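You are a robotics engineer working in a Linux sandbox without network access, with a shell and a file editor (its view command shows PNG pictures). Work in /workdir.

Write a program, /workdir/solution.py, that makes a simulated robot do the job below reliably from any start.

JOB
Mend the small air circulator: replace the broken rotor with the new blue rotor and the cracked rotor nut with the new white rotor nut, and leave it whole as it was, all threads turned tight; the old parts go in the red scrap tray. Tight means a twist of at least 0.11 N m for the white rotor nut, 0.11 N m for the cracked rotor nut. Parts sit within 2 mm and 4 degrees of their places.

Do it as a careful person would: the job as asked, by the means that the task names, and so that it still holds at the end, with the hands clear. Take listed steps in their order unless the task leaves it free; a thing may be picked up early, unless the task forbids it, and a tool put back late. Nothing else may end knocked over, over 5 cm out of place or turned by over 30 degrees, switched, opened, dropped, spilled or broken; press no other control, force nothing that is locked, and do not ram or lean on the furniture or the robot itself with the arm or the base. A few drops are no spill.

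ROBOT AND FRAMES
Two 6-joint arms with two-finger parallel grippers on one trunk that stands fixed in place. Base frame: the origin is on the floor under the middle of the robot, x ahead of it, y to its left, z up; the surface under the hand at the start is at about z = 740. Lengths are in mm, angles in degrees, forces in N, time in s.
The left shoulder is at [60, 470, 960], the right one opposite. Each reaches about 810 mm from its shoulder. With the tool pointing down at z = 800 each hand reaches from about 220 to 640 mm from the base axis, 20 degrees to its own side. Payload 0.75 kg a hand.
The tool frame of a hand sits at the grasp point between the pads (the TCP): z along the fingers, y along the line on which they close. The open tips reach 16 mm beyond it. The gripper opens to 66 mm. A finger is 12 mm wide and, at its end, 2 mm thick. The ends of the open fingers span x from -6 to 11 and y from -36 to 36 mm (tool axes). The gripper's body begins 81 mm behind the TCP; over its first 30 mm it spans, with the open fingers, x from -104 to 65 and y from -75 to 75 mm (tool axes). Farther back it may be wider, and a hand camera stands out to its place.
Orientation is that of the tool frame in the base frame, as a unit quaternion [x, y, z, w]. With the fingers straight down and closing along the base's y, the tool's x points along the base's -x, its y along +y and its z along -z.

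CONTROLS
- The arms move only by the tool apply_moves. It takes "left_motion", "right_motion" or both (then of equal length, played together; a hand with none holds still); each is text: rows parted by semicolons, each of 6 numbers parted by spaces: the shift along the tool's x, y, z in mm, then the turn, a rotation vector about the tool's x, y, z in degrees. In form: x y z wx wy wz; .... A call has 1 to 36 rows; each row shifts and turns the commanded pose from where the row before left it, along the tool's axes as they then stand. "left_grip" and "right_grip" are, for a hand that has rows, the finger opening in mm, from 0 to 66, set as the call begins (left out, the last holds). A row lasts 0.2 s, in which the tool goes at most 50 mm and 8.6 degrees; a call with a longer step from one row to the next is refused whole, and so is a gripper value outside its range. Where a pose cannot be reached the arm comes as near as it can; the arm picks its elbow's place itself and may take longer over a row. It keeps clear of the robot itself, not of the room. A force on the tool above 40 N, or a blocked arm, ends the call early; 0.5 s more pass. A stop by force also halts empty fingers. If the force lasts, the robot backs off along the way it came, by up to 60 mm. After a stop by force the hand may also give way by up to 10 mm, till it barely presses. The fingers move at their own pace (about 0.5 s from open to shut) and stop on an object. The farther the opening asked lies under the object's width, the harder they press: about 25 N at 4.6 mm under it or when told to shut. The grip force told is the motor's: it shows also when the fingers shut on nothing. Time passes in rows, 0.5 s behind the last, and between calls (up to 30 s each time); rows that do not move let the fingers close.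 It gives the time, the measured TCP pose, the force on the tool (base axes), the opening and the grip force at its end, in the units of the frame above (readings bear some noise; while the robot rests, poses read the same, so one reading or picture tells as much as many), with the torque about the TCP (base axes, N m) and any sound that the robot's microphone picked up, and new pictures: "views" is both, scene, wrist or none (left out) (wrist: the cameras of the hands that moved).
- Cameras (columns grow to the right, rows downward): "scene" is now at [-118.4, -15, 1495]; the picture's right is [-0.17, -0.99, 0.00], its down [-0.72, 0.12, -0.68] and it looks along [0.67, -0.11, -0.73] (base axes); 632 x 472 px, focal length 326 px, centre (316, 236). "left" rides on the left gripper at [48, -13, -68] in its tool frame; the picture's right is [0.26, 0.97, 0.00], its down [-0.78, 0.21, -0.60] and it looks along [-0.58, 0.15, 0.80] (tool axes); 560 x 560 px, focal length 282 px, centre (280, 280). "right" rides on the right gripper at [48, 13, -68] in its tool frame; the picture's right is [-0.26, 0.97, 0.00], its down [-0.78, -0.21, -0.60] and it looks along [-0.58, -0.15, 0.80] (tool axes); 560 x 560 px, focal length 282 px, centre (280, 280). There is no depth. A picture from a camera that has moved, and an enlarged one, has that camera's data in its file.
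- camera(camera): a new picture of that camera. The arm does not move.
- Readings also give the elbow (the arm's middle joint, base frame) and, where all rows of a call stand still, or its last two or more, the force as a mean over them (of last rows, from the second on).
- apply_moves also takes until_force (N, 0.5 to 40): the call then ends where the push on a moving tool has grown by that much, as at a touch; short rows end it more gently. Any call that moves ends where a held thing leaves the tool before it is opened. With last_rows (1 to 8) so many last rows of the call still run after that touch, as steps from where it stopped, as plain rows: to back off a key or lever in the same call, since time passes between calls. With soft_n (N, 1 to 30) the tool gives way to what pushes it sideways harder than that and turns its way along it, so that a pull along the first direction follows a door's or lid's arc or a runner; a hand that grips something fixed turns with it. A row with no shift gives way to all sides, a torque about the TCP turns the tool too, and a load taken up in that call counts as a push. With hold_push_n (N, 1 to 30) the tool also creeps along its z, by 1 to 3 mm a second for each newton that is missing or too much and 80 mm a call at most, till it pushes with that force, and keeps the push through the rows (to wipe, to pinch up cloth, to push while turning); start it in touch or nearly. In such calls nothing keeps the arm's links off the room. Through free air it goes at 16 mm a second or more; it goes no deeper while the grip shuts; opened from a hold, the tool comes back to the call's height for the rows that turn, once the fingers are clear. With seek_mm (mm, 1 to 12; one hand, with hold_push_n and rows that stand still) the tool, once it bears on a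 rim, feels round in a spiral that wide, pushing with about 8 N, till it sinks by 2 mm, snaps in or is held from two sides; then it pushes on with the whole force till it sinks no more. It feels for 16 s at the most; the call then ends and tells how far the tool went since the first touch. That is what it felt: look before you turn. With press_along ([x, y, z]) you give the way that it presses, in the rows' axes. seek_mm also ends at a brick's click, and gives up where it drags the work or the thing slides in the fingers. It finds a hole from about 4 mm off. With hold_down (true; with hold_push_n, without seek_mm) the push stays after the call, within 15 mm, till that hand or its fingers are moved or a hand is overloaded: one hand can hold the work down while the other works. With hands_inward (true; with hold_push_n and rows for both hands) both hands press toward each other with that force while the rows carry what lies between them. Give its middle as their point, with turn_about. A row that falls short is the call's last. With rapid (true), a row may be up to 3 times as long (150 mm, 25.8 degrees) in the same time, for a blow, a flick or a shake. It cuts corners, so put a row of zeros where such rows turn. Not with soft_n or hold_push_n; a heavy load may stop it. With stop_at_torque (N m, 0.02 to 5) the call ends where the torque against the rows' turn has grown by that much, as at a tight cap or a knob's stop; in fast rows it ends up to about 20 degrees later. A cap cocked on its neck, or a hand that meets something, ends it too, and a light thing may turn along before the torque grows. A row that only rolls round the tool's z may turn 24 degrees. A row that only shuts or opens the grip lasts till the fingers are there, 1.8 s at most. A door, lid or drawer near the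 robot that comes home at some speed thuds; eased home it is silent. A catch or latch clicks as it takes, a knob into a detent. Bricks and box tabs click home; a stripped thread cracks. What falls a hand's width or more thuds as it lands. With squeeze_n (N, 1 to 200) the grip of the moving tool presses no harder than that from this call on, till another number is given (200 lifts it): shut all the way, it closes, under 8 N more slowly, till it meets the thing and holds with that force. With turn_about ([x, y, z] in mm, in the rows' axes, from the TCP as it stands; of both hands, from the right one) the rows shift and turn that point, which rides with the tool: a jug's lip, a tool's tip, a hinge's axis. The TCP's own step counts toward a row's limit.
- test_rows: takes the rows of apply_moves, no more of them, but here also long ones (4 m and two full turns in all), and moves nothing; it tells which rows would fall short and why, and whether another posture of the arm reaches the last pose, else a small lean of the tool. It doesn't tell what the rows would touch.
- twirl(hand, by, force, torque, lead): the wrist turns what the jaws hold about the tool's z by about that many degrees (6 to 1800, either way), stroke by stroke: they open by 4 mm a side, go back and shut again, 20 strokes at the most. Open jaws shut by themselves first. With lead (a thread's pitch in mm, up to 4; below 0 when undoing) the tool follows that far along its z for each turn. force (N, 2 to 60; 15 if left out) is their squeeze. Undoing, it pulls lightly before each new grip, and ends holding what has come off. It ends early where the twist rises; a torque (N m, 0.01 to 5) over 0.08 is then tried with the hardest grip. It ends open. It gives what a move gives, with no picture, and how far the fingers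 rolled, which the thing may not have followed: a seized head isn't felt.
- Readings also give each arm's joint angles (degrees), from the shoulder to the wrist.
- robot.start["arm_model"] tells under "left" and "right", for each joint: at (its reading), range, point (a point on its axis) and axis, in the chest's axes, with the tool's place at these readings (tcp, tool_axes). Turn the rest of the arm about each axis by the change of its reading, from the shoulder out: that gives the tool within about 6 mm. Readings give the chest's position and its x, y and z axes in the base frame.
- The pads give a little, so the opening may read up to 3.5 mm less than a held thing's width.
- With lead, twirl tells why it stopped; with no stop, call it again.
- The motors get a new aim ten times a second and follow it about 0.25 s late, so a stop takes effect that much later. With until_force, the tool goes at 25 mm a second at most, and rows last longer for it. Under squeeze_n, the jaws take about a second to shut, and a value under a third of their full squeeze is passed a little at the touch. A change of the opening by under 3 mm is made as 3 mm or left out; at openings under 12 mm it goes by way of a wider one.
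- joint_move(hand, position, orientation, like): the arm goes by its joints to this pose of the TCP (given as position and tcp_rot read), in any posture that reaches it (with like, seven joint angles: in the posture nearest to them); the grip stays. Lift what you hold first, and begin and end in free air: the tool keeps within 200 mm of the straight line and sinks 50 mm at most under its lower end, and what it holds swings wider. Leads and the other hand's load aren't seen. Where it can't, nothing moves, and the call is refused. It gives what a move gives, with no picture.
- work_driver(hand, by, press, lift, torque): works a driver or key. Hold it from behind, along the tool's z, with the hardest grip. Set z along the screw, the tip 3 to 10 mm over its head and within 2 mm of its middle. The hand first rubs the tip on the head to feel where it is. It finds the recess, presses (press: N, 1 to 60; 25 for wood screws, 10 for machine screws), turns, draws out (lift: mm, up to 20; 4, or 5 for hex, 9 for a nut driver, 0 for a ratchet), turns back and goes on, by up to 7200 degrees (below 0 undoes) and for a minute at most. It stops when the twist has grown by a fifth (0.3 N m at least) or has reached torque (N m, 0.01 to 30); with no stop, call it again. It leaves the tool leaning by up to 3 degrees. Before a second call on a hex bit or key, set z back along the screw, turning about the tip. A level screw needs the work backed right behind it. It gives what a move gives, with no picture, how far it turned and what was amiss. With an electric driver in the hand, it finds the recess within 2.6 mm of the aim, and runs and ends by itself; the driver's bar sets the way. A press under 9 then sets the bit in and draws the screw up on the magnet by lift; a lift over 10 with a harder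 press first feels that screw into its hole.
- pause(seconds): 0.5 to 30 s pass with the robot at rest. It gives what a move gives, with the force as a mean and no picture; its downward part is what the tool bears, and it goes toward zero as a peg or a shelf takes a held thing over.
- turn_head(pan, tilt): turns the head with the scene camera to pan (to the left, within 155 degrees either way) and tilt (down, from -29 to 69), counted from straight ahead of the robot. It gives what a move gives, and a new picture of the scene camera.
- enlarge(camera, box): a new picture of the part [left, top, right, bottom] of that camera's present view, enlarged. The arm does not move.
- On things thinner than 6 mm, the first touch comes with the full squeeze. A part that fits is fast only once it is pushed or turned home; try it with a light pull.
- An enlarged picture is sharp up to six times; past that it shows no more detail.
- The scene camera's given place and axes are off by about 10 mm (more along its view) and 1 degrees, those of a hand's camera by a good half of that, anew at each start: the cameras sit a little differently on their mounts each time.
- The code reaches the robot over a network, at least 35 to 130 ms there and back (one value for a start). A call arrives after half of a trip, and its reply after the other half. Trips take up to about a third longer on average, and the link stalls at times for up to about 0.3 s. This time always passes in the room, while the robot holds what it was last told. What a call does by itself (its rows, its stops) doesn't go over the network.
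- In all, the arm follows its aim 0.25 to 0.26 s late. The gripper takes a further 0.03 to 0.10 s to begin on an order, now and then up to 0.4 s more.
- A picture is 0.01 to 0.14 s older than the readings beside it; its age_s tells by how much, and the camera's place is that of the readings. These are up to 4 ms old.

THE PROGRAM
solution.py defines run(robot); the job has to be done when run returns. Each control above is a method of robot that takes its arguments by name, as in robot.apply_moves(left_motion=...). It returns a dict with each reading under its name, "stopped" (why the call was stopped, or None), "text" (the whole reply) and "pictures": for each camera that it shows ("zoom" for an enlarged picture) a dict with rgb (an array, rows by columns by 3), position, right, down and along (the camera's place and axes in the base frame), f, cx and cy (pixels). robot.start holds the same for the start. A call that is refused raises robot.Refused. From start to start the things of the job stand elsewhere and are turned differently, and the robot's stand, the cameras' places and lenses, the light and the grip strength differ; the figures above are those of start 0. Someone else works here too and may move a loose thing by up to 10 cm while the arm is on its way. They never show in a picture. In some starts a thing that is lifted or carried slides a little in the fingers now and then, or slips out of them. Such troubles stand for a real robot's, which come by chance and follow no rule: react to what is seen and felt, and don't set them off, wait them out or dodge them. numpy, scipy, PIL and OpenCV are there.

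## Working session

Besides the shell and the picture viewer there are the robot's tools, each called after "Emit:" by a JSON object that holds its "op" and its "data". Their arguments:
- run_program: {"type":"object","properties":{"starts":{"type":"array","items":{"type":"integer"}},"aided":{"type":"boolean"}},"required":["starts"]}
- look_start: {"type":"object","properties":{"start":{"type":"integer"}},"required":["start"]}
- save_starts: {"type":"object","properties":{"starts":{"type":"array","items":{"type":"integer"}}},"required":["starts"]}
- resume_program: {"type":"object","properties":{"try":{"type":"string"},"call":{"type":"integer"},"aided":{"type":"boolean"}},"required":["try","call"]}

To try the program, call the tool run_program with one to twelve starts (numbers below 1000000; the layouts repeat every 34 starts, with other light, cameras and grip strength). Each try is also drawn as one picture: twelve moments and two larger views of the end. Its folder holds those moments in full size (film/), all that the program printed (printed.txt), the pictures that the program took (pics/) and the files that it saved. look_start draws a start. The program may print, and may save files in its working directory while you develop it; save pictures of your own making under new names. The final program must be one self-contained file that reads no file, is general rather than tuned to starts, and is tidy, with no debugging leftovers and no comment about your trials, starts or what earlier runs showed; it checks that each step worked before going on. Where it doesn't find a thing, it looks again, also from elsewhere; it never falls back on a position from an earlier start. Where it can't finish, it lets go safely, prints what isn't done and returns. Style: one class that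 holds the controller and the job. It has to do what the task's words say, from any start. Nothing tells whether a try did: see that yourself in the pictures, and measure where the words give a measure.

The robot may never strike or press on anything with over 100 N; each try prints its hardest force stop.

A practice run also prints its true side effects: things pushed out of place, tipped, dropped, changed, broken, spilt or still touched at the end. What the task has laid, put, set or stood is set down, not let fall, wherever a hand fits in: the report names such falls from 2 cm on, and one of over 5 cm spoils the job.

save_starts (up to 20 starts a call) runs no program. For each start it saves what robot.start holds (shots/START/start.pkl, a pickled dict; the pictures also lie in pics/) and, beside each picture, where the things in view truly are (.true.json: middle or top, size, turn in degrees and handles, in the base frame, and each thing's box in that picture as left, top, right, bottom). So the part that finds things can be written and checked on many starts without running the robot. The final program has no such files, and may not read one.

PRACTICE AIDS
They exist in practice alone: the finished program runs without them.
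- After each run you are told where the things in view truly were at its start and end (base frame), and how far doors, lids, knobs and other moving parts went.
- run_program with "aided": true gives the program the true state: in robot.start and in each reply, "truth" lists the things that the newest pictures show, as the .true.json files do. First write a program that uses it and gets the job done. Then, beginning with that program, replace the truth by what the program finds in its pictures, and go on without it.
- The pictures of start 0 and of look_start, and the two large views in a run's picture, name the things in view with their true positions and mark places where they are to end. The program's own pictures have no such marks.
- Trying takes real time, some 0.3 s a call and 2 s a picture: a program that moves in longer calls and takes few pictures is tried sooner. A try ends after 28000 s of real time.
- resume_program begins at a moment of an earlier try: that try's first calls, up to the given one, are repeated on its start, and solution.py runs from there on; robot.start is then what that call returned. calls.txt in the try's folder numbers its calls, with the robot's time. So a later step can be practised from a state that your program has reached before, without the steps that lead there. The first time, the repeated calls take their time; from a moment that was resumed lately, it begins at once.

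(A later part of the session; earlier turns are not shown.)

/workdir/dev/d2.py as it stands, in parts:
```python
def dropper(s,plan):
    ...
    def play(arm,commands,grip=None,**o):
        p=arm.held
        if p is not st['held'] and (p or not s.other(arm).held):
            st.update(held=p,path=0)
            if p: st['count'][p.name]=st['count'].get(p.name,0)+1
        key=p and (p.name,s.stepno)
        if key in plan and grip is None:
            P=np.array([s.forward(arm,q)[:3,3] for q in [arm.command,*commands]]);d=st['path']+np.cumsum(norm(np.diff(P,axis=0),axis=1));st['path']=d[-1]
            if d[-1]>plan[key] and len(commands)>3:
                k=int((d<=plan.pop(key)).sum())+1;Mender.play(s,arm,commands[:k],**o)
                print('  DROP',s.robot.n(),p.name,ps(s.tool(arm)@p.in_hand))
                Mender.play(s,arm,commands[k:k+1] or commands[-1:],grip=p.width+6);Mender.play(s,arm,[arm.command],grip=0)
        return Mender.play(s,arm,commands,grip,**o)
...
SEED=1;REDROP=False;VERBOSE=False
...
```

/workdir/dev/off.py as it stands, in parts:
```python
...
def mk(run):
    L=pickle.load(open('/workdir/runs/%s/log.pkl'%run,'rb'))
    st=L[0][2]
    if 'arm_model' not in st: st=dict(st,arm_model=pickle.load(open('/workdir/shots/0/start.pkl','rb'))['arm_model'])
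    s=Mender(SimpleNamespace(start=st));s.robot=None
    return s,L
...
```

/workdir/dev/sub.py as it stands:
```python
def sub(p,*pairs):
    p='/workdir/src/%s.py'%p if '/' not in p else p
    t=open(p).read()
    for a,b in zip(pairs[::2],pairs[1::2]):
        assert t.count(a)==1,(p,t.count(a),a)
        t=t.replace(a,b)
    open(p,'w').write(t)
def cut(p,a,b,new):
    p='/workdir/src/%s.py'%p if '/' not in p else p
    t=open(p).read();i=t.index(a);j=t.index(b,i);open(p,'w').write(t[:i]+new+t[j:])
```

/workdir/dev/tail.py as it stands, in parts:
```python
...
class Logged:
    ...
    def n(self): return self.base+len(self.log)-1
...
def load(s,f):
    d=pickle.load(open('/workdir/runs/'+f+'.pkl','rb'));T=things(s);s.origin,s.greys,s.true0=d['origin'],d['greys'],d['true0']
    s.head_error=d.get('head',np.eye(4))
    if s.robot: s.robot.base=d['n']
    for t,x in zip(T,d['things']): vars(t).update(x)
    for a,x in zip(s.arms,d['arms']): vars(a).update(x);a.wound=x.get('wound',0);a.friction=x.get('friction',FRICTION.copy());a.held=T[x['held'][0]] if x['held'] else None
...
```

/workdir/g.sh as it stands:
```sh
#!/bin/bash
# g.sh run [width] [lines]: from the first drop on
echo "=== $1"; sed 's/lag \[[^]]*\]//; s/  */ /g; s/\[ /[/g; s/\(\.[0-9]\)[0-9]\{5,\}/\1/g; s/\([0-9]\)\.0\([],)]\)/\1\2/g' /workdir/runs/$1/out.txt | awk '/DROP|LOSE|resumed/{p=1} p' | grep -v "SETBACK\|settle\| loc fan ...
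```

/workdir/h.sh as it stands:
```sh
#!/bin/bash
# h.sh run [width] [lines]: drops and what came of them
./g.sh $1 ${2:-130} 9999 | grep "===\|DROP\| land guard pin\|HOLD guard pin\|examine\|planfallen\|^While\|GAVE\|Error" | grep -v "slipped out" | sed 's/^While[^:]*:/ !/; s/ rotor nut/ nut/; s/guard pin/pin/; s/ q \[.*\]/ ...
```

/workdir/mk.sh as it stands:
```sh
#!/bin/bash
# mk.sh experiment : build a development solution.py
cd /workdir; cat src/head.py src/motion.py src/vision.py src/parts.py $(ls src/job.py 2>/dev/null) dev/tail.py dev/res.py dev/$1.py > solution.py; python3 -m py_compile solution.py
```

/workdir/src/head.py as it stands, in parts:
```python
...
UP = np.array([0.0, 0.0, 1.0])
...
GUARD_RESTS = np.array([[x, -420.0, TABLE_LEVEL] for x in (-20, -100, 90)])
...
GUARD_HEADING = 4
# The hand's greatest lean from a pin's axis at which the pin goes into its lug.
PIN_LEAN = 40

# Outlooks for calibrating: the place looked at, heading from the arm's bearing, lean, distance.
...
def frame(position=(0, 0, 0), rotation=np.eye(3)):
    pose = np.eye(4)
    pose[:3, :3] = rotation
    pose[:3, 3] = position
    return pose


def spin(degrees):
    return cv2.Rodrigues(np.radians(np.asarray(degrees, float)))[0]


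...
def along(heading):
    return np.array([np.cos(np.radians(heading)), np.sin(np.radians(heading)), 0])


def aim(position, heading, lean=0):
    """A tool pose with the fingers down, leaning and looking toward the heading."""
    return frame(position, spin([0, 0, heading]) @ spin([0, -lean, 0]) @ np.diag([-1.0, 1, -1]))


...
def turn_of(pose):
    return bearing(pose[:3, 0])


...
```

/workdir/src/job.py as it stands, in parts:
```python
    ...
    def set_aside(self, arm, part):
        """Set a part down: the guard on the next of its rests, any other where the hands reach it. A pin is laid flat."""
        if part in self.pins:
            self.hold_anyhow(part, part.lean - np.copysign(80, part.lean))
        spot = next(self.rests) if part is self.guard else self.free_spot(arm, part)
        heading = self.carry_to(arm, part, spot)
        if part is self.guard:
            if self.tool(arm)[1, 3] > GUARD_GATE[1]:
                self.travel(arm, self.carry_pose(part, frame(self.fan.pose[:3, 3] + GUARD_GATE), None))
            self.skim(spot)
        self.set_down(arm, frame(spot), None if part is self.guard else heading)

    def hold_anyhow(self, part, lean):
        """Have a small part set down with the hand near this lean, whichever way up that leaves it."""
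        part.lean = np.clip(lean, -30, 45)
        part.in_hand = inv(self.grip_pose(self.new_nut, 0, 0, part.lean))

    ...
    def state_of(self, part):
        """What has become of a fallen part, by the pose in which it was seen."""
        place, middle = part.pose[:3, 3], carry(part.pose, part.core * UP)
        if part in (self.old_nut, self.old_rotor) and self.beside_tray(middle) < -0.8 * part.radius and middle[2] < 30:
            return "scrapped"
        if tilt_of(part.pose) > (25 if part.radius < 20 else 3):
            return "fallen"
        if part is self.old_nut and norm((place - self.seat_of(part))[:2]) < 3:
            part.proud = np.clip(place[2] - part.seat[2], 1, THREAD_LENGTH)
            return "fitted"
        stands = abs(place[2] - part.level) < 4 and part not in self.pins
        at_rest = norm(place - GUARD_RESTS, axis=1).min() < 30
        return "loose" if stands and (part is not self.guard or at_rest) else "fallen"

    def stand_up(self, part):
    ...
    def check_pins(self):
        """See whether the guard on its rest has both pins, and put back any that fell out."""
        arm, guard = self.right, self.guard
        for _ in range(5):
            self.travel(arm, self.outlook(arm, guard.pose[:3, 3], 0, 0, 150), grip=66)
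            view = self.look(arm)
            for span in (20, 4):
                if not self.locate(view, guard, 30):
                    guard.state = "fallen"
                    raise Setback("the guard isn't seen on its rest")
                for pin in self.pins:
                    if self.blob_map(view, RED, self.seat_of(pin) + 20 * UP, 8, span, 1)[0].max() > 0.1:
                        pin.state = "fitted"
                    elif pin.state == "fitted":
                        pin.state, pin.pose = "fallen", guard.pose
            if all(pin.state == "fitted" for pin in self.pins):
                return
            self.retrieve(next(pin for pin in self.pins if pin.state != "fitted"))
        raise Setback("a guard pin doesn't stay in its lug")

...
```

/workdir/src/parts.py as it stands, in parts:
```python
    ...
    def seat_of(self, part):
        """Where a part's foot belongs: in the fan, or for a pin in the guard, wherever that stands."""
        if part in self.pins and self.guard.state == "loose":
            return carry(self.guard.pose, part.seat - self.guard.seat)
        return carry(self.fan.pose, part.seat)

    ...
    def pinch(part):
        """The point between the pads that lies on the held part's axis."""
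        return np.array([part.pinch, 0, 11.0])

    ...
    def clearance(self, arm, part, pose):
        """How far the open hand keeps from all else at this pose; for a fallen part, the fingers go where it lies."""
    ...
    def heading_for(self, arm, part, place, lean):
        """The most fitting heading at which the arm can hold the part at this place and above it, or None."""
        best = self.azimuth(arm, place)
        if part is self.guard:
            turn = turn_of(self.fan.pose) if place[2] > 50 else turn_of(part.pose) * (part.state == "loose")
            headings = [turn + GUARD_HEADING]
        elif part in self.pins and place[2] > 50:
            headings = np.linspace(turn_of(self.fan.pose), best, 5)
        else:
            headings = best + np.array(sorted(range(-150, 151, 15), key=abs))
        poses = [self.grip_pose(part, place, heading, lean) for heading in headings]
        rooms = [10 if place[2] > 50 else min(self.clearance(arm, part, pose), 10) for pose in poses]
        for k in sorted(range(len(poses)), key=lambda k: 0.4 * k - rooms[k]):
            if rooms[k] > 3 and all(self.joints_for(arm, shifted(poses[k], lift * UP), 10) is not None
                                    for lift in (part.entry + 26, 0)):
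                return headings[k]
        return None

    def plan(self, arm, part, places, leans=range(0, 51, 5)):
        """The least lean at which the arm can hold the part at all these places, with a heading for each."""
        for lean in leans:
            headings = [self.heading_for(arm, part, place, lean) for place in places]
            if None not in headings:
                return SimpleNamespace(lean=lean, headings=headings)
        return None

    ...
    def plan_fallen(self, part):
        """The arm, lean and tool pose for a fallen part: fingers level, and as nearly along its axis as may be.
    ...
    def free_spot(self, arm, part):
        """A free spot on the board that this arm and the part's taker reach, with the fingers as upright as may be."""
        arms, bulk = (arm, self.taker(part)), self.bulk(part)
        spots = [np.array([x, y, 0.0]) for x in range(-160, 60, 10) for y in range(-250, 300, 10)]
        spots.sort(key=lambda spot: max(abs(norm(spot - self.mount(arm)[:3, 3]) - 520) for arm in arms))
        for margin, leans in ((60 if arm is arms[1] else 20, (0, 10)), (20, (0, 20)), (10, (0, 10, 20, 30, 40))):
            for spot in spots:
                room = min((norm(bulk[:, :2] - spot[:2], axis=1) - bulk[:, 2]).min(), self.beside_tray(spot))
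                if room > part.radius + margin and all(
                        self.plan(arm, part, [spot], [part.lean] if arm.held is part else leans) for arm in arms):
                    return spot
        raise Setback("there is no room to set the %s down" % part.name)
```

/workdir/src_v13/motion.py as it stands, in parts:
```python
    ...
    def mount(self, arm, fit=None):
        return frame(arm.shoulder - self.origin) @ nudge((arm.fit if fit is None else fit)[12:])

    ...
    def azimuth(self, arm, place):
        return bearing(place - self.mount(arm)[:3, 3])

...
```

Emit:
{"op": "run_program", "data": {"starts": [0,1,5,7,20,22,30,31], "aided": true}}

```text
start 0: the program ran to its end; ended at 735 s after 347 calls; force stops 0; side effects: none; picture: runs/092_start0/film.png
truly, at the start (base frame, mm): blue rotor middle [520.0, -61.0, 763.0], turned -90.0 degrees; front guard middle [470.0, -235.0, 864.0], turned -90.0 degrees; white rotor nut middle [326.0, -233.0, 758.0], turned 18.0 degrees; guard pin middle [470.0, -143.0, 854.0], turned -90.0 degrees; guard pin middle [470.0, -327.0, 854.0], turned -90.0 degrees; broken rotor middle [463.0, -238.0, 835.0], turned -90.0 degrees; cracked rotor nut middle [470.0, -235.0, 858.0], turned -90.0 degrees; red scrap tray top [450.0, 119.0, 753.0], turned -90.0 degrees; small fan body middle [470.0, -235.0, 804.0], turned -90.0 degrees; red scrap tray middle [450.0, 119.0, 760.0], turned -90.0 degrees; fan parts board middle [450.0, -170.0, 750.0], turned -90.0 degrees
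truly, at the end (base frame, mm): blue rotor middle [520.0, -61.0, 763.0], turned -90.0 degrees; front guard middle [370.0, -656.0, 761.0], turned -90.0 degrees; white rotor nut middle [326.0, -233.0, 758.0], turned 18.0 degrees; guard pin middle [520.0, -325.0, 756.0], turned -56.0 degrees; guard pin middle [424.0, -550.0, 751.0], turned 70.0 degrees; broken rotor middle [463.0, -238.0, 835.0], turned -90.0 degrees; cracked rotor nut middle [470.0, -235.0, 858.0], turned -90.0 degrees; red scrap tray top [450.0, 119.0, 753.0], turned -90.0 degrees; small fan body middle [470.0, -235.0, 804.0], turned -90.0 degrees; small air circulator leaflet middle [754.0, -249.0, 873.0], turned -91.0 degrees; fan parts board middle [450.0, -170.0, 750.0], turned -90.0 degrees; red scrap tray middle [450.0, 119.0, 760.0], turned -90.0 degrees

start 1: the program ran to its end; ended at 1027 s after 505 calls; force stops 0; side effects: none; picture: runs/092_start1/film.png
truly, at the start (base frame, mm): blue rotor middle [470.0, 89.0, 763.0], turned -90.0 degrees; front guard middle [420.0, -85.0, 864.0], turned -90.0 degrees; white rotor nut middle [379.0, -235.0, 758.0], turned -95.0 degrees; guard pin middle [420.0, 7.0, 854.0], turned -90.0 degrees; guard pin middle [420.0, -177.0, 854.0], turned -90.0 degrees; broken rotor middle [413.0, -88.0, 835.0], turned -90.0 degrees; cracked rotor nut middle [420.0, -85.0, 858.0], turned -90.0 degrees; red scrap tray top [400.0, 269.0, 753.0], turned -90.0 degrees; fan parts board middle [400.0, -20.0, 750.0], turned -90.0 degrees; small fan body middle [420.0, -85.0, 804.0], turned -90.0 degrees; red scrap tray middle [400.0, 269.0, 760.0], turned -90.0 degrees; small air circulator leaflet middle [699.0, -115.0, 873.0], turned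 -93.0 degrees
truly, at the end (base frame, mm): blue rotor middle [470.0, 89.0, 763.0], turned -90.0 degrees; front guard middle [321.0, -505.0, 761.0], turned -90.0 degrees; white rotor nut middle [372.0, -207.0, 758.0], turned -112.0 degrees; guard pin middle [437.0, -47.0, 812.0], turned 4.0 degrees; guard pin middle [366.0, -103.0, 807.0], turned -86.0 degrees; broken rotor middle [413.0, -88.0, 835.0], turned -87.0 degrees; cracked rotor nut middle [420.0, -85.0, 858.0], turned -90.0 degrees; red scrap tray top [400.0, 269.0, 753.0], turned -90.0 degrees; red scrap tray middle [400.0, 269.0, 760.0], turned -90.0 degrees; small fan body middle [420.0, -85.0, 804.0], turned -90.0 degrees

start 5: the program ran to its end; ended at 1158 s after 546 calls; force stops 0; side effects: sf work is still touched; picture: runs/092_start5/film.png
truly, at the start (base frame, mm): blue rotor middle [520.0, 39.0, 763.0], turned -90.0 degrees; front guard middle [470.0, -135.0, 864.0], turned -90.0 degrees; white rotor nut middle [303.0, -200.0, 758.0], turned 144.0 degrees; guard pin middle [470.0, -43.0, 854.0], turned -90.0 degrees; guard pin middle [470.0, -227.0, 854.0], turned -90.0 degrees; broken rotor middle [463.0, -138.0, 835.0], turned -90.0 degrees; cracked rotor nut middle [470.0, -135.0, 858.0], turned -90.0 degrees; red scrap tray top [450.0, 219.0, 753.0], turned -90.0 degrees; small fan body middle [470.0, -135.0, 804.0], turned -90.0 degrees; red scrap tray middle [450.0, 219.0, 760.0], turned -90.0 degrees; fan parts board middle [450.0, -70.0, 750.0], turned -90.0 degrees
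truly, at the end (base frame, mm): blue rotor middle [520.0, 39.0, 763.0], turned -90.0 degrees; front guard middle [560.0, -554.0, 761.0], turned -91.0 degrees; white rotor nut middle [304.0, -200.0, 758.0], turned 144.0 degrees; guard pin middle [557.0, -646.0, 752.0], turned -126.0 degrees; guard pin middle [616.0, -453.0, 747.0], turned 90.0 degrees; broken rotor middle [463.0, -138.0, 835.0], turned -90.0 degrees; cracked rotor nut middle [471.0, -135.0, 858.0], turned -90.0 degrees; red scrap tray top [450.0, 219.0, 753.0], turned -90.0 degrees; small fan body middle [471.0, -135.0, 804.0], turned -90.0 degrees; red scrap tray middle [450.0, 219.0, 760.0], turned -90.0 degrees; small air circulator leaflet middle [751.0, -91.0, 873.0], turned -91.0 degrees; fan parts board middle [450.0, -70.0, 750.0], turned -90.0 degrees

start 7: the program ran to its end; ended at 642 s after 335 calls; force stops 0; side effects: none; picture: runs/092_start7/film.png
truly, at the start (base frame, mm): blue rotor middle [520.0, 139.0, 763.0], turned -90.0 degrees; front guard middle [470.0, -35.0, 864.0], turned -90.0 degrees; white rotor nut middle [310.0, -227.0, 758.0], turned 81.0 degrees; guard pin middle [470.0, 57.0, 854.0], turned -90.0 degrees; guard pin middle [470.0, -127.0, 854.0], turned -90.0 degrees; broken rotor middle [463.0, -38.0, 835.0], turned -90.0 degrees; cracked rotor nut middle [470.0, -35.0, 858.0], turned -90.0 degrees; red scrap tray top [450.0, 319.0, 753.0], turned -90.0 degrees; small fan body middle [470.0, -35.0, 804.0], turned -90.0 degrees; fan parts board middle [450.0, 30.0, 750.0], turned -90.0 degrees; red scrap tray middle [450.0, 319.0, 760.0], turned -90.0 degrees
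truly, at the end (base frame, mm): blue rotor middle [520.0, 139.0, 763.0], turned -90.0 degrees; front guard middle [375.0, -453.0, 765.0], turned -92.0 degrees; white rotor nut middle [310.0, -227.0, 758.0], turned 81.0 degrees; guard pin middle [412.0, -426.0, 775.0], turned 148.0 degrees; guard pin middle [431.0, -392.0, 747.0], turned -40.0 degrees; broken rotor middle [462.0, -38.0, 835.0], turned -91.0 degrees; cracked rotor nut middle [469.0, -35.0, 858.0], turned -91.0 degrees; red scrap tray top [450.0, 319.0, 753.0], turned -90.0 degrees; red scrap tray middle [450.0, 319.0, 760.0], turned -90.0 degrees; small fan body middle [469.0, -35.0, 804.0], turned -91.0 degrees

start 20: the program ran to its end; ended at 626 s after 354 calls; force stops 0; side effects: none; picture: runs/092_start20/film.png
truly, at the start (base frame, mm): blue rotor middle [499.0, 98.0, 763.0], turned -90.0 degrees; front guard middle [470.0, -85.0, 864.0], turned -90.0 degrees; white rotor nut middle [335.0, -107.0, 758.0], turned -148.0 degrees; guard pin middle [470.0, 7.0, 854.0], turned -90.0 degrees; guard pin middle [470.0, -177.0, 854.0], turned -90.0 degrees; broken rotor middle [463.0, -88.0, 835.0], turned -90.0 degrees; red scrap tray top [450.0, 269.0, 753.0], turned -90.0 degrees; small fan body middle [470.0, -85.0, 804.0], turned -90.0 degrees; fan parts board middle [450.0, -20.0, 750.0], turned -90.0 degrees; red scrap tray middle [450.0, 269.0, 760.0], turned -90.0 degrees
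truly, at the end (base frame, mm): blue rotor middle [499.0, 98.0, 763.0], turned -90.0 degrees; front guard middle [470.0, -84.0, 864.0], turned -90.0 degrees; white rotor nut middle [335.0, -107.0, 758.0], turned -148.0 degrees; guard pin middle [470.0, 7.0, 854.0], turned -104.0 degrees; guard pin middle [469.0, -177.0, 854.0], turned -79.0 degrees; broken rotor middle [463.0, -88.0, 835.0], turned -90.0 degrees; cracked rotor nut middle [470.0, -85.0, 858.0], turned -90.0 degrees; red scrap tray top [450.0, 269.0, 753.0], turned -90.0 degrees; small fan body middle [470.0, -85.0, 804.0], turned -90.0 degrees; fan parts board middle [450.0, -20.0, 750.0], turned -90.0 degrees; red scrap tray middle [450.0, 269.0, 760.0], turned -90.0 degrees; small air circulator leaflet middle [765.0, -8.0, 873.0], turned -100.0 degrees

start 22: the program ran to its end; ended at 5386 s after 2667 calls; force stops 0; side effects: none; picture: runs/092_start22/film.png
truly, at the start (base frame, mm): blue rotor middle [570.0, -11.0, 763.0], turned -90.0 degrees; front guard middle [520.0, -185.0, 864.0], turned -90.0 degrees; white rotor nut middle [405.0, -328.0, 758.0], turned -147.0 degrees; guard pin middle [520.0, -93.0, 854.0], turned -90.0 degrees; guard pin middle [520.0, -277.0, 854.0], turned -90.0 degrees; broken rotor middle [513.0, -188.0, 835.0], turned -90.0 degrees; red scrap tray top [500.0, 169.0, 753.0], turned -90.0 degrees; small fan body middle [520.0, -185.0, 804.0], turned -90.0 degrees; red scrap tray middle [500.0, 169.0, 760.0], turned -90.0 degrees; fan parts board middle [500.0, -120.0, 750.0], turned -90.0 degrees
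truly, at the end (base frame, mm): blue rotor middle [570.0, -11.0, 763.0], turned -90.0 degrees; front guard middle [520.0, -181.0, 864.0], turned -96.0 degrees; white rotor nut middle [405.0, -328.0, 758.0], turned -147.0 degrees; guard pin middle [510.0, -273.0, 854.0], turned 118.0 degrees; broken rotor middle [512.0, -184.0, 835.0], turned -97.0 degrees; cracked rotor nut middle [520.0, -181.0, 858.0], turned -96.0 degrees; red scrap tray top [500.0, 169.0, 753.0], turned -90.0 degrees; small fan body middle [520.0, -181.0, 804.0], turned -96.0 degrees; fan parts board middle [500.0, -120.0, 750.0], turned -90.0 degrees; small air circulator leaflet middle [788.0, -119.0, 873.0], turned -93.0 degrees; red scrap tray middle [500.0, 169.0, 760.0], turned -90.0 degrees

start 30: the program ran to its end; ended at 953 s after 542 calls; force stops 0; side effects: none; picture: runs/092_start30/film.png
truly, at the start (base frame, mm): blue rotor middle [568.0, -2.0, 763.0], turned -4.0 degrees; front guard middle [570.0, -185.0, 864.0], turned -90.0 degrees; white rotor nut middle [586.0, -320.0, 758.0], turned 122.0 degrees; guard pin middle [570.0, -277.0, 854.0], turned -90.0 degrees; broken rotor middle [563.0, -188.0, 835.0], turned -90.0 degrees; cracked rotor nut middle [570.0, -185.0, 858.0], turned -90.0 degrees; red scrap tray top [550.0, 169.0, 753.0], turned -90.0 degrees; small fan body middle [570.0, -185.0, 804.0], turned -90.0 degrees; fan parts board middle [550.0, -120.0, 750.0], turned -90.0 degrees; red scrap tray middle [550.0, 169.0, 760.0], turned -90.0 degrees
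truly, at the end (base frame, mm): blue rotor middle [568.0, -2.0, 763.0], turned -3.0 degrees; front guard middle [570.0, -184.0, 864.0], turned -90.0 degrees; white rotor nut middle [586.0, -320.0, 758.0], turned 122.0 degrees; guard pin middle [570.0, -277.0, 854.0], turned -77.0 degrees; broken rotor middle [563.0, -188.0, 835.0], turned -90.0 degrees; cracked rotor nut middle [570.0, -185.0, 858.0], turned -90.0 degrees; red scrap tray top [550.0, 169.0, 753.0], turned -90.0 degrees; small fan body middle [570.0, -185.0, 804.0], turned -90.0 degrees; fan parts board middle [550.0, -120.0, 750.0], turned -90.0 degrees; small air circulator leaflet middle [851.0, -75.0, 873.0], turned -90.0 degrees; red scrap tray middle [550.0, 169.0, 760.0], turned -90.0 degrees

start 31: the program ran to its end; ended at 644 s after 367 calls; force stops 0; side effects: none; picture: runs/092_start31/film.png
truly, at the start (base frame, mm): blue rotor middle [485.0, 50.0, 763.0], turned 99.0 degrees; front guard middle [520.0, -135.0, 864.0], turned -90.0 degrees; white rotor nut middle [366.0, -328.0, 758.0], turned -154.0 degrees; guard pin middle [520.0, -43.0, 854.0], turned -90.0 degrees; guard pin middle [520.0, -227.0, 854.0], turned -90.0 degrees; broken rotor middle [513.0, -138.0, 835.0], turned -90.0 degrees; cracked rotor nut middle [520.0, -135.0, 858.0], turned -90.0 degrees; red scrap tray top [500.0, 219.0, 753.0], turned -90.0 degrees; fan parts board middle [500.0, -70.0, 750.0], turned -90.0 degrees; small fan body middle [520.0, -135.0, 804.0], turned -90.0 degrees; red scrap tray middle [500.0, 219.0, 760.0], turned -90.0 degrees
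truly, at the end (base frame, mm): blue rotor middle [485.0, 50.0, 763.0], turned 99.0 degrees; front guard middle [520.0, -134.0, 864.0], turned -90.0 degrees; white rotor nut middle [366.0, -328.0, 758.0], turned -154.0 degrees; guard pin middle [521.0, -43.0, 854.0], turned -85.0 degrees; guard pin middle [519.0, -227.0, 854.0], turned -103.0 degrees; broken rotor middle [513.0, -138.0, 835.0], turned -90.0 degrees; cracked rotor nut middle [520.0, -135.0, 858.0], turned -90.0 degrees; red scrap tray top [500.0, 219.0, 753.0], turned -90.0 degrees; small fan body middle [520.0, -135.0, 804.0], turned -90.0 degrees; fan parts board middle [500.0, -70.0, 750.0], turned -90.0 degrees; small air circulator leaflet middle [796.0, -48.0, 873.0], turned -88.0 degrees; red scrap tray middle [500.0, 219.0, 760.0], turned -90.0 degrees
```

```bash
cd /workdir; for r in 0 1 5 7; do ./h.sh 092_start$r 120 22; done; ./h.sh 092_start22 120 36
```

```text
=== 092_start0
DROP 120 guard [-6.6 -145.4 137.4]
151 examine guard s0.81 mid [-12.3 -149.9 73.4] t39 T [([-13, -151, 73], 40)]
planfallen right rel 0 tool tilt 39 room 92
191 examine pin s0.74 mid [50.5 -89.6 8.4] t78 T [([50, -90, 7], 81), ([-46, -315, 2], 103)]
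! neither hand can get at the pin.
217 examine pin s0.69 mid [50.4 -89.5 8.4] t79 T [([50, -90, 7], 81), ([-46, -315, 2], 103)]
! neither hand can get at the pin.
243 examine pin s0.68 mid [50.3 -89.6 8.3] t79 T [([50, -90, 7], 81), ([-46, -315, 2], 103)]
! neither hand can get at the pin.
269 examine pin s0.63 mid [50.8 -89.5 8.1] t78 T [([50, -90, 7], 81), ([-46, -315, 2], 103)]
! neither hand can get at the pin.
295 examine pin s0.65 mid [50.8 -89.8 7.9] t78 T [([50, -90, 7], 81), ([-46, -315, 2], 103)]
! neither hand can get at the pin.
321 examine pin s0.68 mid [50.6 -89.7 8.5] t79 T [([50, -90, 7], 81), ([-46, -315, 2], 103)]
! neither hand can get at the pin.
347 examine pin s0.66 mid [50.8 -89.9 8.2] t79 T [([50, -90, 7], 81), ([-46, -315, 2], 103)]
! neither hand can get at the pin.
GAVE UP
=== 092_start1
DROP 130 guard [-9.5 -230.3 84.3]
153 examine guard s0.79 mid [-9.3 -229.5 21.4] t0 T [([-9, -229, 21], 0)]
planfallen right rel 0 tool tilt 0 room 44
DROP 195 guard [-2. -14.3 144.5]
220 examine guard s0.96 mid [0. -11.8 120.1] t3 T [([0, -11, 120], 3)]
planfallen right rel 0 tool tilt 3 room 103
265 examine pin s0.31 mid [14.2 37.4 52.4] t10 T [([17, 38, 63], 133), ([-54, -18, 58], 79)]
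290 examine pin s0.30 mid [11.1 40.7 59.9] t20 T [([17, 38, 63], 133), ([-54, -18, 58], 79)]
359 examine pin s0.28 mid [10.8 40.6 61.4] t27 T [([17, 38, 63], 133), ([-54, -18, 58], 79)]
429 examine pin s0.30 mid [11. 40.5 60.3] t22 T [([17, 38, 63], 133), ([-54, -18, 58], 79)]
7  ! the fallen pin isn't found.
GAVE UP
=== 092_start5
DROP 123 guard [-7.1 -196.1 140.6]
144 examine guard s1.00 mid [-5.4 -200.6 20.9] t0 T [([-5, -200, 21], 0)]
planfallen right rel 0 tool tilt 0 room 22
185 examine pin s0.93 mid [-40.5 -164.7 7.5] t80 T [([-41, -164, 7], 81)]
planfallen right rel -30 tool tilt 50 room 8
227 land pin n28 z0 12 at [-0.4 0.1 0.4 -0. ] end [-1.6 -0. -7.1 -0. ] F10
250 examine pin s0.47 mid [-106.1 -510.8 4.7] t21 T [([-106, -510, 3], 13)]
285 examine pin s0.54 mid [87.8 -515.5 3. ] t21 T [([88, -512, 3], 13), ([146, -318, -2], 81)]
planfallen right rel 0 tool tilt 21 room 18
! the fingers met something on the way to the pin.
326 examine pin s0.92 mid [146. -317.8 -1.4] t81 T [([87, -511, 3], 13), ([146, -318, -2], 81)]
planfallen right rel -80 tool tilt 1 room 51
! the fingers met something on the way to the pin.
368 examine pin s0.91 mid [146.3 -317.9 -1.3] t81 T [([87, -511, 3], 13), ([146, -318, -2], 81)]
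planfallen right rel -80 tool tilt 1 room 51
! the fingers met something on the way to the pin.
410 examine pin s0.91 mid [146.6 -318.1 -1.8] t81 T [([87, -511, 3], 13), ([146, -318, -2], 81)]
planfallen right rel -80 tool tilt 1 room 51
! the fingers met something on the way to the pin.
452 examine pin s0.90 mid [146.5 -317.7 -1.8] t81 T [([87, -511, 3], 13), ([146, -318, -2], 81)]
planfallen right rel -80 tool tilt 1 room 51
=== 092_start7
DROP 125 guard [-6.7 -152.9 143.7]
156 examine guard s0.88 mid [-5. -145.5 74.1] t37 T [([-5, -146, 74], 38)]
planfallen right rel 0 tool tilt 37 room 84
! the guard isn't seen on its rest.
201 examine guard s1.00 mid [-95.5 -418.3 15.7] t3 T [([-95, -418, 16], 3)]
! the guard isn't seen on its rest.
227 examine guard s0.99 mid [-95.2 -418.3 15.8] t3 T [([-95, -418, 16], 3)]
! the guard isn't seen on its rest.
253 examine guard s0.99 mid [-95.6 -418.3 15.6] t3 T [([-95, -418, 16], 3)]
! the guard isn't seen on its rest.
279 examine guard s0.99 mid [-95.2 -418.3 15.7] t3 T [([-95, -418, 16], 3)]
! the guard isn't seen on its rest.
305 examine guard s0.99 mid [-95.7 -418.2 15.8] t3 T [([-95, -418, 16], 3)]
! the guard isn't seen on its rest.
331 examine guard s1.00 mid [-95.3 -418.2 15.7] t3 T [([-95, -418, 16], 3)]
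! the guard isn't seen on its rest.
GAVE UP
=== 092_start22
DROP 153 guard [-7. -148.7 134.8]
174 examine guard s0.78 mid [-7.1 -148.3 73.5] t37 T [([-7, -149, 73], 37)]
planfallen right rel 0 tool tilt 37 room 85
226 examine pin s0.93 mid [6.2 -95.4 109. ] t91 T [([6, -95, 109], 91)]
planfallen right rel 20 tool tilt 71 room 10
241 NOHOLD pin h7 s0.70 o1 d [0. 0. 0.] [0. 0. 0.] [11.7 -239.5 31. ] y5.4 t0.3 T [11, -239, 29] y-68 t52
260 examine pin s0.83 mid [10.2 -240.2 8.1] t80 T [([10, -240, 7], 81)]
planfallen right rel 55 tool tilt 25 room 42
274 NOHOLD pin h3 s0.33 o0 d [0. -0. 0.] [0. 0. 0.] [10.9 -238.8 31.1] y5.4 t0.4 T [11, -238, 32] y-31 t83
293 examine pin s0.84 mid [6.8 -239.7 8. ] t79 T [([7, -239, 7], 81), ([-77, -447, 3], 180)]
planfallen right rel 55 tool tilt 24 room 43
304 NOHOLD pin h2 s0.25 o1 d [0. -0. 0.] [0. 0. 0.] [10.3 -239.5 29.8] y5.6 t0.2 T [11, -239, 32] y-31 t83
323 examine pin s0.83 mid [10. -239.3 8.2] t80 T [([10, -239, 7], 81)]
planfallen right rel 55 tool tilt 25 room 42
! the fingers didn't close on the pin.
361 examine pin s0.87 mid [13.8 -186.5 8.4] t81 T [([14, -186, 7], 81), ([-77, -447, 3], 180)]
planfallen right rel -80 tool tilt 1 room 24
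373 NOHOLD pin h14 s0.74 o5 d [0. 0. 0.] [0. 0. 0.] [9.4 -240.1 30.4] y5.5 t0.2 T [10, -240, 27] y184 t82
392 examine pin s0.96 mid [11. -239.2 8.6] t79 T [([11, -239, 7], 81)]
planfallen right rel -80 tool tilt 1 room 64
405 NOHOLD pin h12 s0.67 o5 d [0. 0. 0.] [0. 0. 0.] [8. -240.6 25.9] y5.4 t0.3 T [8, -240, 23] y185 t82
424 examine pin s0.92 mid [9.6 -240.3 7.9] t79 T [([10, -240, 7], 81)]
planfallen right rel -80 tool tilt 1 room 65
436 NOHOLD pin h0 s0.00 o0 d [0. 0. 0.] [0. 0. 0.] [10.2 -240.6 27.5] y5.8 t0.3 T [7, -241, 29] y186 t88
455 examine pin s0.94 mid [8.3 -240.9 8.3] t79 T [([8, -240, 7], 81)]
planfallen right rel -80 tool tilt 1 room 66
470 NOHOLD pin h12 s0.71 o5 d [0. 0. 0.] [0. 0. 0.] [6.7 -240.4 25.3] y5.7 t0.5 T [7, -240, 23] y186 t82
489 examine pin s0.95 mid [9.4 -240.6 8.6] t79 T [([10, -240, 7], 81)]
planfallen right rel -80 tool tilt 1 room 66
499 NOHOLD pin h1 s0.11 o0 d [0. 0. 0.] [0. 0. 0.] [12.5 -239.7 27.7] y5.6 t0.2 T [11, -240, 27] y186 t87
! the fallen pin doesn't stand up.
532 examine pin s0.90 mid [10.5 -241.3 8.4] t79 T [([11, -241, 7], 81)]
planfallen right rel -80 tool tilt 1 room 66
544 NOHOLD pin h1 s0.10 o0 d [0. 0. 0.] [0. 0. 0.] [8.9 -239.8 27.5] y5.6 t0.3 T [7, -240, 24] y183 t83
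563 examine pin s0.95 mid [8.4 -238.7 8.5] t79 T [([9, -238, 7], 81)]
```

```bash
cd /workdir && grep -A12 -m1 'land guard pin' runs/092_start5/out.txt | cut -c1-170; ./h.sh 092_start22 110 400 | grep -v 'NOHOLD\|rel -80\|examine' | tail -22;  ./h.sh 092_start30 110 40
```

```text
   227 land guard pin  n28 z0 12 at [-0.4  0.1  0.4 -0. ] end [-1.6 -0.  -7.1 -0. ] F10
   234 loc guard h154 s0.82 o1 [-108.  -418.5   -9.1] y0.2 t0.2 T [-108, -418, -9] y0 t0
   234 loc guard h154 s0.82 o1 [-108.  -418.5   -9.1] y0.2 t0.2 T [-108, -418, -9] y0 t0
   search guard pin [-108.5 -505.5   -9. ] y0.0 t0.0 T [-106, -510, -11] y-34 t13 [146, -318, -14] y180 t81
   250 examine guard pin s0.47 mid [-106.1 -510.8    4.7] t21 T [([-106.0, -510.0, 3.0], 13)]
   250 approach right guard hd 4 lean 0 roll 0
   254 loc guard h126 s0.78 o1 [-107.7 -418.6   -8.7] y0.9 t0.2 T [-108, -418, -9] y0 t0
   259 lower [-107.2 -418.7   29.1] to 26.3/1: 27.1/2.3 26.9/3.7 [-107.3 -418.7]
   shut 260 pt [-106.6 -418.9   27.4] lag [-0.   0.7  0.1  0.2  0.1  0. ] F [-2.   1.1  6.8] Mz 0.07 gap 40.6
   266 hold guard h112 s0.83 o0 d [-0.1  1.   0.5] [-0.6  0.2  1.1] [  91.1 -420.    21. ] y-0.5 t0.7 T [91, -420, 21] y-1 t0
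   search guard pin [  83.5 -512.    -9. ] y0.0 t0.0 T [88, -512, -11] y-35 t13 [146, -318, -14] y180 t81
   285 examine guard pin s0.54 mid [  87.8 -515.5    3. ] t21 T [([88.0, -512.0, 3.0], 13), ([146.0, -318.0, -2.0], 81)]
   planfallen right rel 0 tool tilt 21 q [-12.  44.  85. -28.  43.  60.] room 18
planfallen right rel -90 tool tilt 12 room 53
planfallen right rel -30 tool tilt 49 room 9
! the fingers met something on the way to the pin.
planfallen right rel -30 tool tilt 49 room 9
1126 land pin n25 z0 12 at [-0.6 0.9 0.7 0. ] end [-1.1 0.8 -10. 0. ] F1
planfallen right rel -130 tool tilt 50 room 5
! the fallen pin doesn't stand up.
planfallen right rel -35 tool tilt 44 room 17
1430 land pin n27 z0 9 at [-1. 0.9 -0.9 0. ] end [-0.3 1.5 -8.9 0. ] F5
DROP 1459 guard [-13.3 -108.3 146.8]
planfallen right rel 0 tool tilt 42 room 75
! the fallen pin doesn't stand up.
! the fallen pin doesn't stand up.
! the fallen pin doesn't stand up.
! the fallen pin doesn't stand up.
planfallen right rel -30 tool tilt 49 room 9
2250 land pin n29 z0 11 at [1.5 -1.7 0.2 0. ] end [-1.6 1. -9.6 0. ] F3
! the fallen pin isn't found.
planfallen right rel -105 tool tilt 24 room 5
planfallen right rel -35 tool tilt 44 room 15
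2533 land pin n29 z0 13 at [1. -0.5 -0.2 -0. ] end [0.4 -0.1 -6.3 -0. ] F8
2566 land pin [-1. 0. 0.] n28 z0 12 at [-1.4 1.8 0.8 -0. ] end [-2. 1.2 -7.1 -0. ] F8
=== 092_start30
DROP 129 guard [-6.2 -174.1 136.8]
150 examine guard s0.81 mid [-3.9 -179.4 70.1] t36 T [([-4, -180, 69], 37)]
planfallen right rel 10 tool tilt 26 room 65
191 examine pin s0.91 mid [-75.2 -181.1 8. ] t81 T [([-75, -181, 7], 81), ([85, -445, 3], 180)]
planfallen right rel -30 tool tilt 51 room 6
238 land pin n33 z0 12 at [-0.4 0.6 -0.1 0. ] end [-0.7 0.5 -9.4 0. ] F4
262 examine pin s0.70 mid [85.6 -446.2 1.9] t179 T [([-106, -512, 4], 13), ([85, -445, 3], 180)]
planfallen right rel -135 tool tilt 46 room 5
277 NOHOLD pin h9 s0.38 o1 d [0. 0. 0.] [0. 0. 0.] [-36.9 -250.6 31.9] y-11.4 t1.0 T [-34, -251, 31] y-
296 examine pin s0.93 mid [-33. -250.6 8.4] t79 T [([-106, -512, 4], 13), ([-33, -251, 7], 81)]
planfallen right rel -35 tool tilt 44 room 11
348 land pin n32 z0 12 at [0.3 -1.3 1.3 -0. ] end [-1.3 1.6 -8.1 -0. ] F4
DROP 378 guard [-13.3 -230.1 83.6]
399 examine guard s0.77 mid [-14.8 -229.5 22. ] t0 T [([-15, -229, 21], 0)]
planfallen right rel 0 tool tilt 0 room 49
! the right hand finds no way to hold the guard.
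436 examine guard s0.73 mid [-19.6 -419.7 12. ] t0 T [([-19, -419, 12], 0)]
```

```bash
cd /workdir && cat > /tmp/e.py <<'E'
exec(open('/workdir/dev/sub.py').read())
sub('job','''        stands = abs(place[2] - part.level) < 4 and part not in self.pins
        at_rest = norm(place - GUARD_RESTS, axis=1).min() < 30
        return "loose" if stands and (part is not self.guard or at_rest) else "fallen"
''','''        return "loose" if abs(place[2] - part.level) < 4 and part not in (self.guard, *self.pins) else "fallen"
''','for span in (20, 4):','for span in (20, 7):')
sub('parts','''        spots.sort(key=lambda spot: max(abs(norm(spot - self.mount(arm)[:3, 3]) - 520) for arm in arms))
''','''        spots.sort(key=lambda spot: max(abs(norm(spot - self.mount(arm)[:3, 3]) - 520) for arm in arms))
        if part in self.pins:
            flat_grips = [aim(spot + 6 * UP, self.azimuth(self.right, spot), 48) @ frame(-self.pinch(part)) for spot in spots]
            spots = [spot for spot, grip in zip(spots, flat_grips) if self.clearance(self.right, part, grip) > 6]
''')
E
python3 /tmp/e.py; cat > /tmp/t.py <<'E'
exec(open('/workdir/dev/off.py').read())
import time
for run,d in (('092_start22','s0_r2_01'),('092_start30','s0_r1_01'),('092_start1','s0_r2_06'),('092_start0','s0_r2_01')):
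    s,L=mk(run);load(s,run+'/'+d);pin=s.pins[0]
    s.guard.state='loose';s.guard.pose=frame(GUARD_RESTS[1]);s.guard.level=-9
    for arm in s.arms:
        arm.held=pin;pin.state='held';s.hold_anyhow(pin,0);t=time.time()
        spot=s.free_spot(arm,pin);h=s.plan(arm,pin,[spot],[0]).headings[0];arm.held=None
        o=[]
        for dh in (0,10,-10,40):
            pin.state='fallen';pin.level=0;pin.pose=frame(spot+8*UP,spin(81*along(h+dh-90)))@frame(-12.5*UP)
            a,l,P=s.plan_fallen(pin);o.append((a.name,l))
        print(run,arm.name,spot,round(h),o,round(time.time()-t,1))
E
python3 /tmp/t.py
```

```text
092_start22 left [-160.  190.    0.] -58 [('right', -80), ('right', -80), ('right', -80), ('right', -30)] 0.5
092_start22 right [  10. -240.    0.] 6 [('right', -80), ('right', -35), ('right', -30), ('right', -30)] 0.5
092_start30 left [-160.  190.    0.] -54 [('right', -90), ('left', -80), ('right', -90), ('right', -30)] 0.5
092_start30 right [-160.   50.    0.] 42 [('right', -80), ('right', -30), ('right', -35), ('right', -30)] 0.5
092_start1 left [-160.   80.    0.] -68 [('right', -80), ('right', -75), ('right', -80), ('right', -30)] 0.5
092_start1 right [-160.   50.    0.] 66 [('right', -80), ('right', -30), ('right', -30), ('right', -80)] 0.6
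092_start0 left [-160.  230.    0.] -63 [('right', -80), ('right', -80), ('right', -80), ('right', -30)] 0.5
092_start0 right [-120.  140.    0.] 52 [('right', -80), ('right', -35), ('right', -30), ('right', -80)] 0.5
```

```bash
cd /workdir && cat > /tmp/e.py <<'E'
exec(open('/workdir/dev/sub.py').read())
sub('head','''# The hand's greatest lean from a pin's axis at which the pin goes into its lug.
PIN_LEAN = 40
''','''# The hand's greatest lean from a pin's axis at which the pin goes into its lug, and the heading
# from the arm's bearing at which a lying pin can be gripped so without stretching the wrist.
PIN_LEAN, PIN_HEADING = 40, 22
''')
sub('job','''None if part is self.guard else heading)''','''None if part is self.guard else heading + PIN_HEADING * (part in self.pins))''')
sub('parts','''            flat_grips = [aim(spot + 6 * UP, self.azimuth(self.right, spot), 48) @ frame(-self.pinch(part)) for spot in spots]
            spots = [spot for spot, grip in zip(spots, flat_grips) if self.clearance(self.right, part, grip) > 6]
''','''            grips = [aim(spot + 6 * UP, self.azimuth(self.right, spot) + PIN_HEADING, 48) for spot in spots]
            spots = [spot for spot, grip in zip(spots, grips)
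                     if self.clearance(self.right, part, grip @ frame(-self.pinch(part))) > 6]
''')
E
python3 /tmp/e.py; sed -i 's/(0,10,-10,40)/(12,22,32)/' /tmp/t.py; python3 /tmp/t.py
python3 - <<'E'
p='/workdir/dev/d2.py';s=open(p).read()
s=s.replace("        p=arm.held\n","        p=arm.held\n        if s.robot.n()>CAP: raise Exception('cap')\n",1).replace("SEED=1;","CAP=800;SEED=2;")
open(p,'w').write(s)
E
./mk.sh d2
```

```text
092_start22 left [-160.  190.    0.] -58 [('right', -80), ('right', -80), ('right', -35)] 0.4
092_start22 right [  10. -240.    0.] 6 [('right', -30), ('right', -30), ('right', -30)] 0.4
092_start30 left [-160.  190.    0.] -54 [('left', -80), ('left', -80), ('right', -35)] 0.4
092_start30 right [-160.   50.    0.] 42 [('right', -30), ('right', -30), ('right', -30)] 0.4
092_start1 left [-160.   20.    0.] -70 [('right', -35), ('right', -30), ('right', -30)] 0.4
092_start1 right [  50. -160.    0.] -16 [('right', -85), ('right', -85), ('right', -95)] 0.4
092_start0 left [-160.  230.    0.] -63 [('right', -80), ('right', -40), ('right', -30)] 0.4
092_start0 right [-160.  170.    0.] 58 [('right', -30), ('right', -30), ('right', -30)] 0.4
```

```bash
cd /workdir && cat > /tmp/e.py <<'E'
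exec(open('/workdir/dev/sub.py').read())
sub('job','''None if part is self.guard else heading + PIN_HEADING * (part in self.pins))''','''None if part is self.guard else heading)''')
sub('parts','''            headings = np.linspace(turn_of(self.fan.pose), best, 5)
''','''            headings = np.linspace(turn_of(self.fan.pose), best, 5)
        elif part in self.pins and norm(place - self.seat_of(part)) > 5:
            headings = [best + PIN_HEADING]
''')
E
python3 /tmp/e.py; sed -i 's/(12,22,32)/(-10,0,10)/' /tmp/t.py; python3 /tmp/t.py | grep ' right \['; ./mk.sh d2
```

```text
092_start22 right [  10. -240.    0.] 28 [('right', -30), ('right', -30), ('right', -30)] 0.4
092_start30 right [-160.   50.    0.] 64 [('right', -30), ('right', -30), ('right', -30)] 0.4
092_start1 right [  50. -160.    0.] 51 [('right', -30), ('right', -30), ('right', -30)] 0.4
092_start0 right [-160.  170.    0.] 80 [('right', -30), ('right', -30), ('right', -30)] 0.4
```

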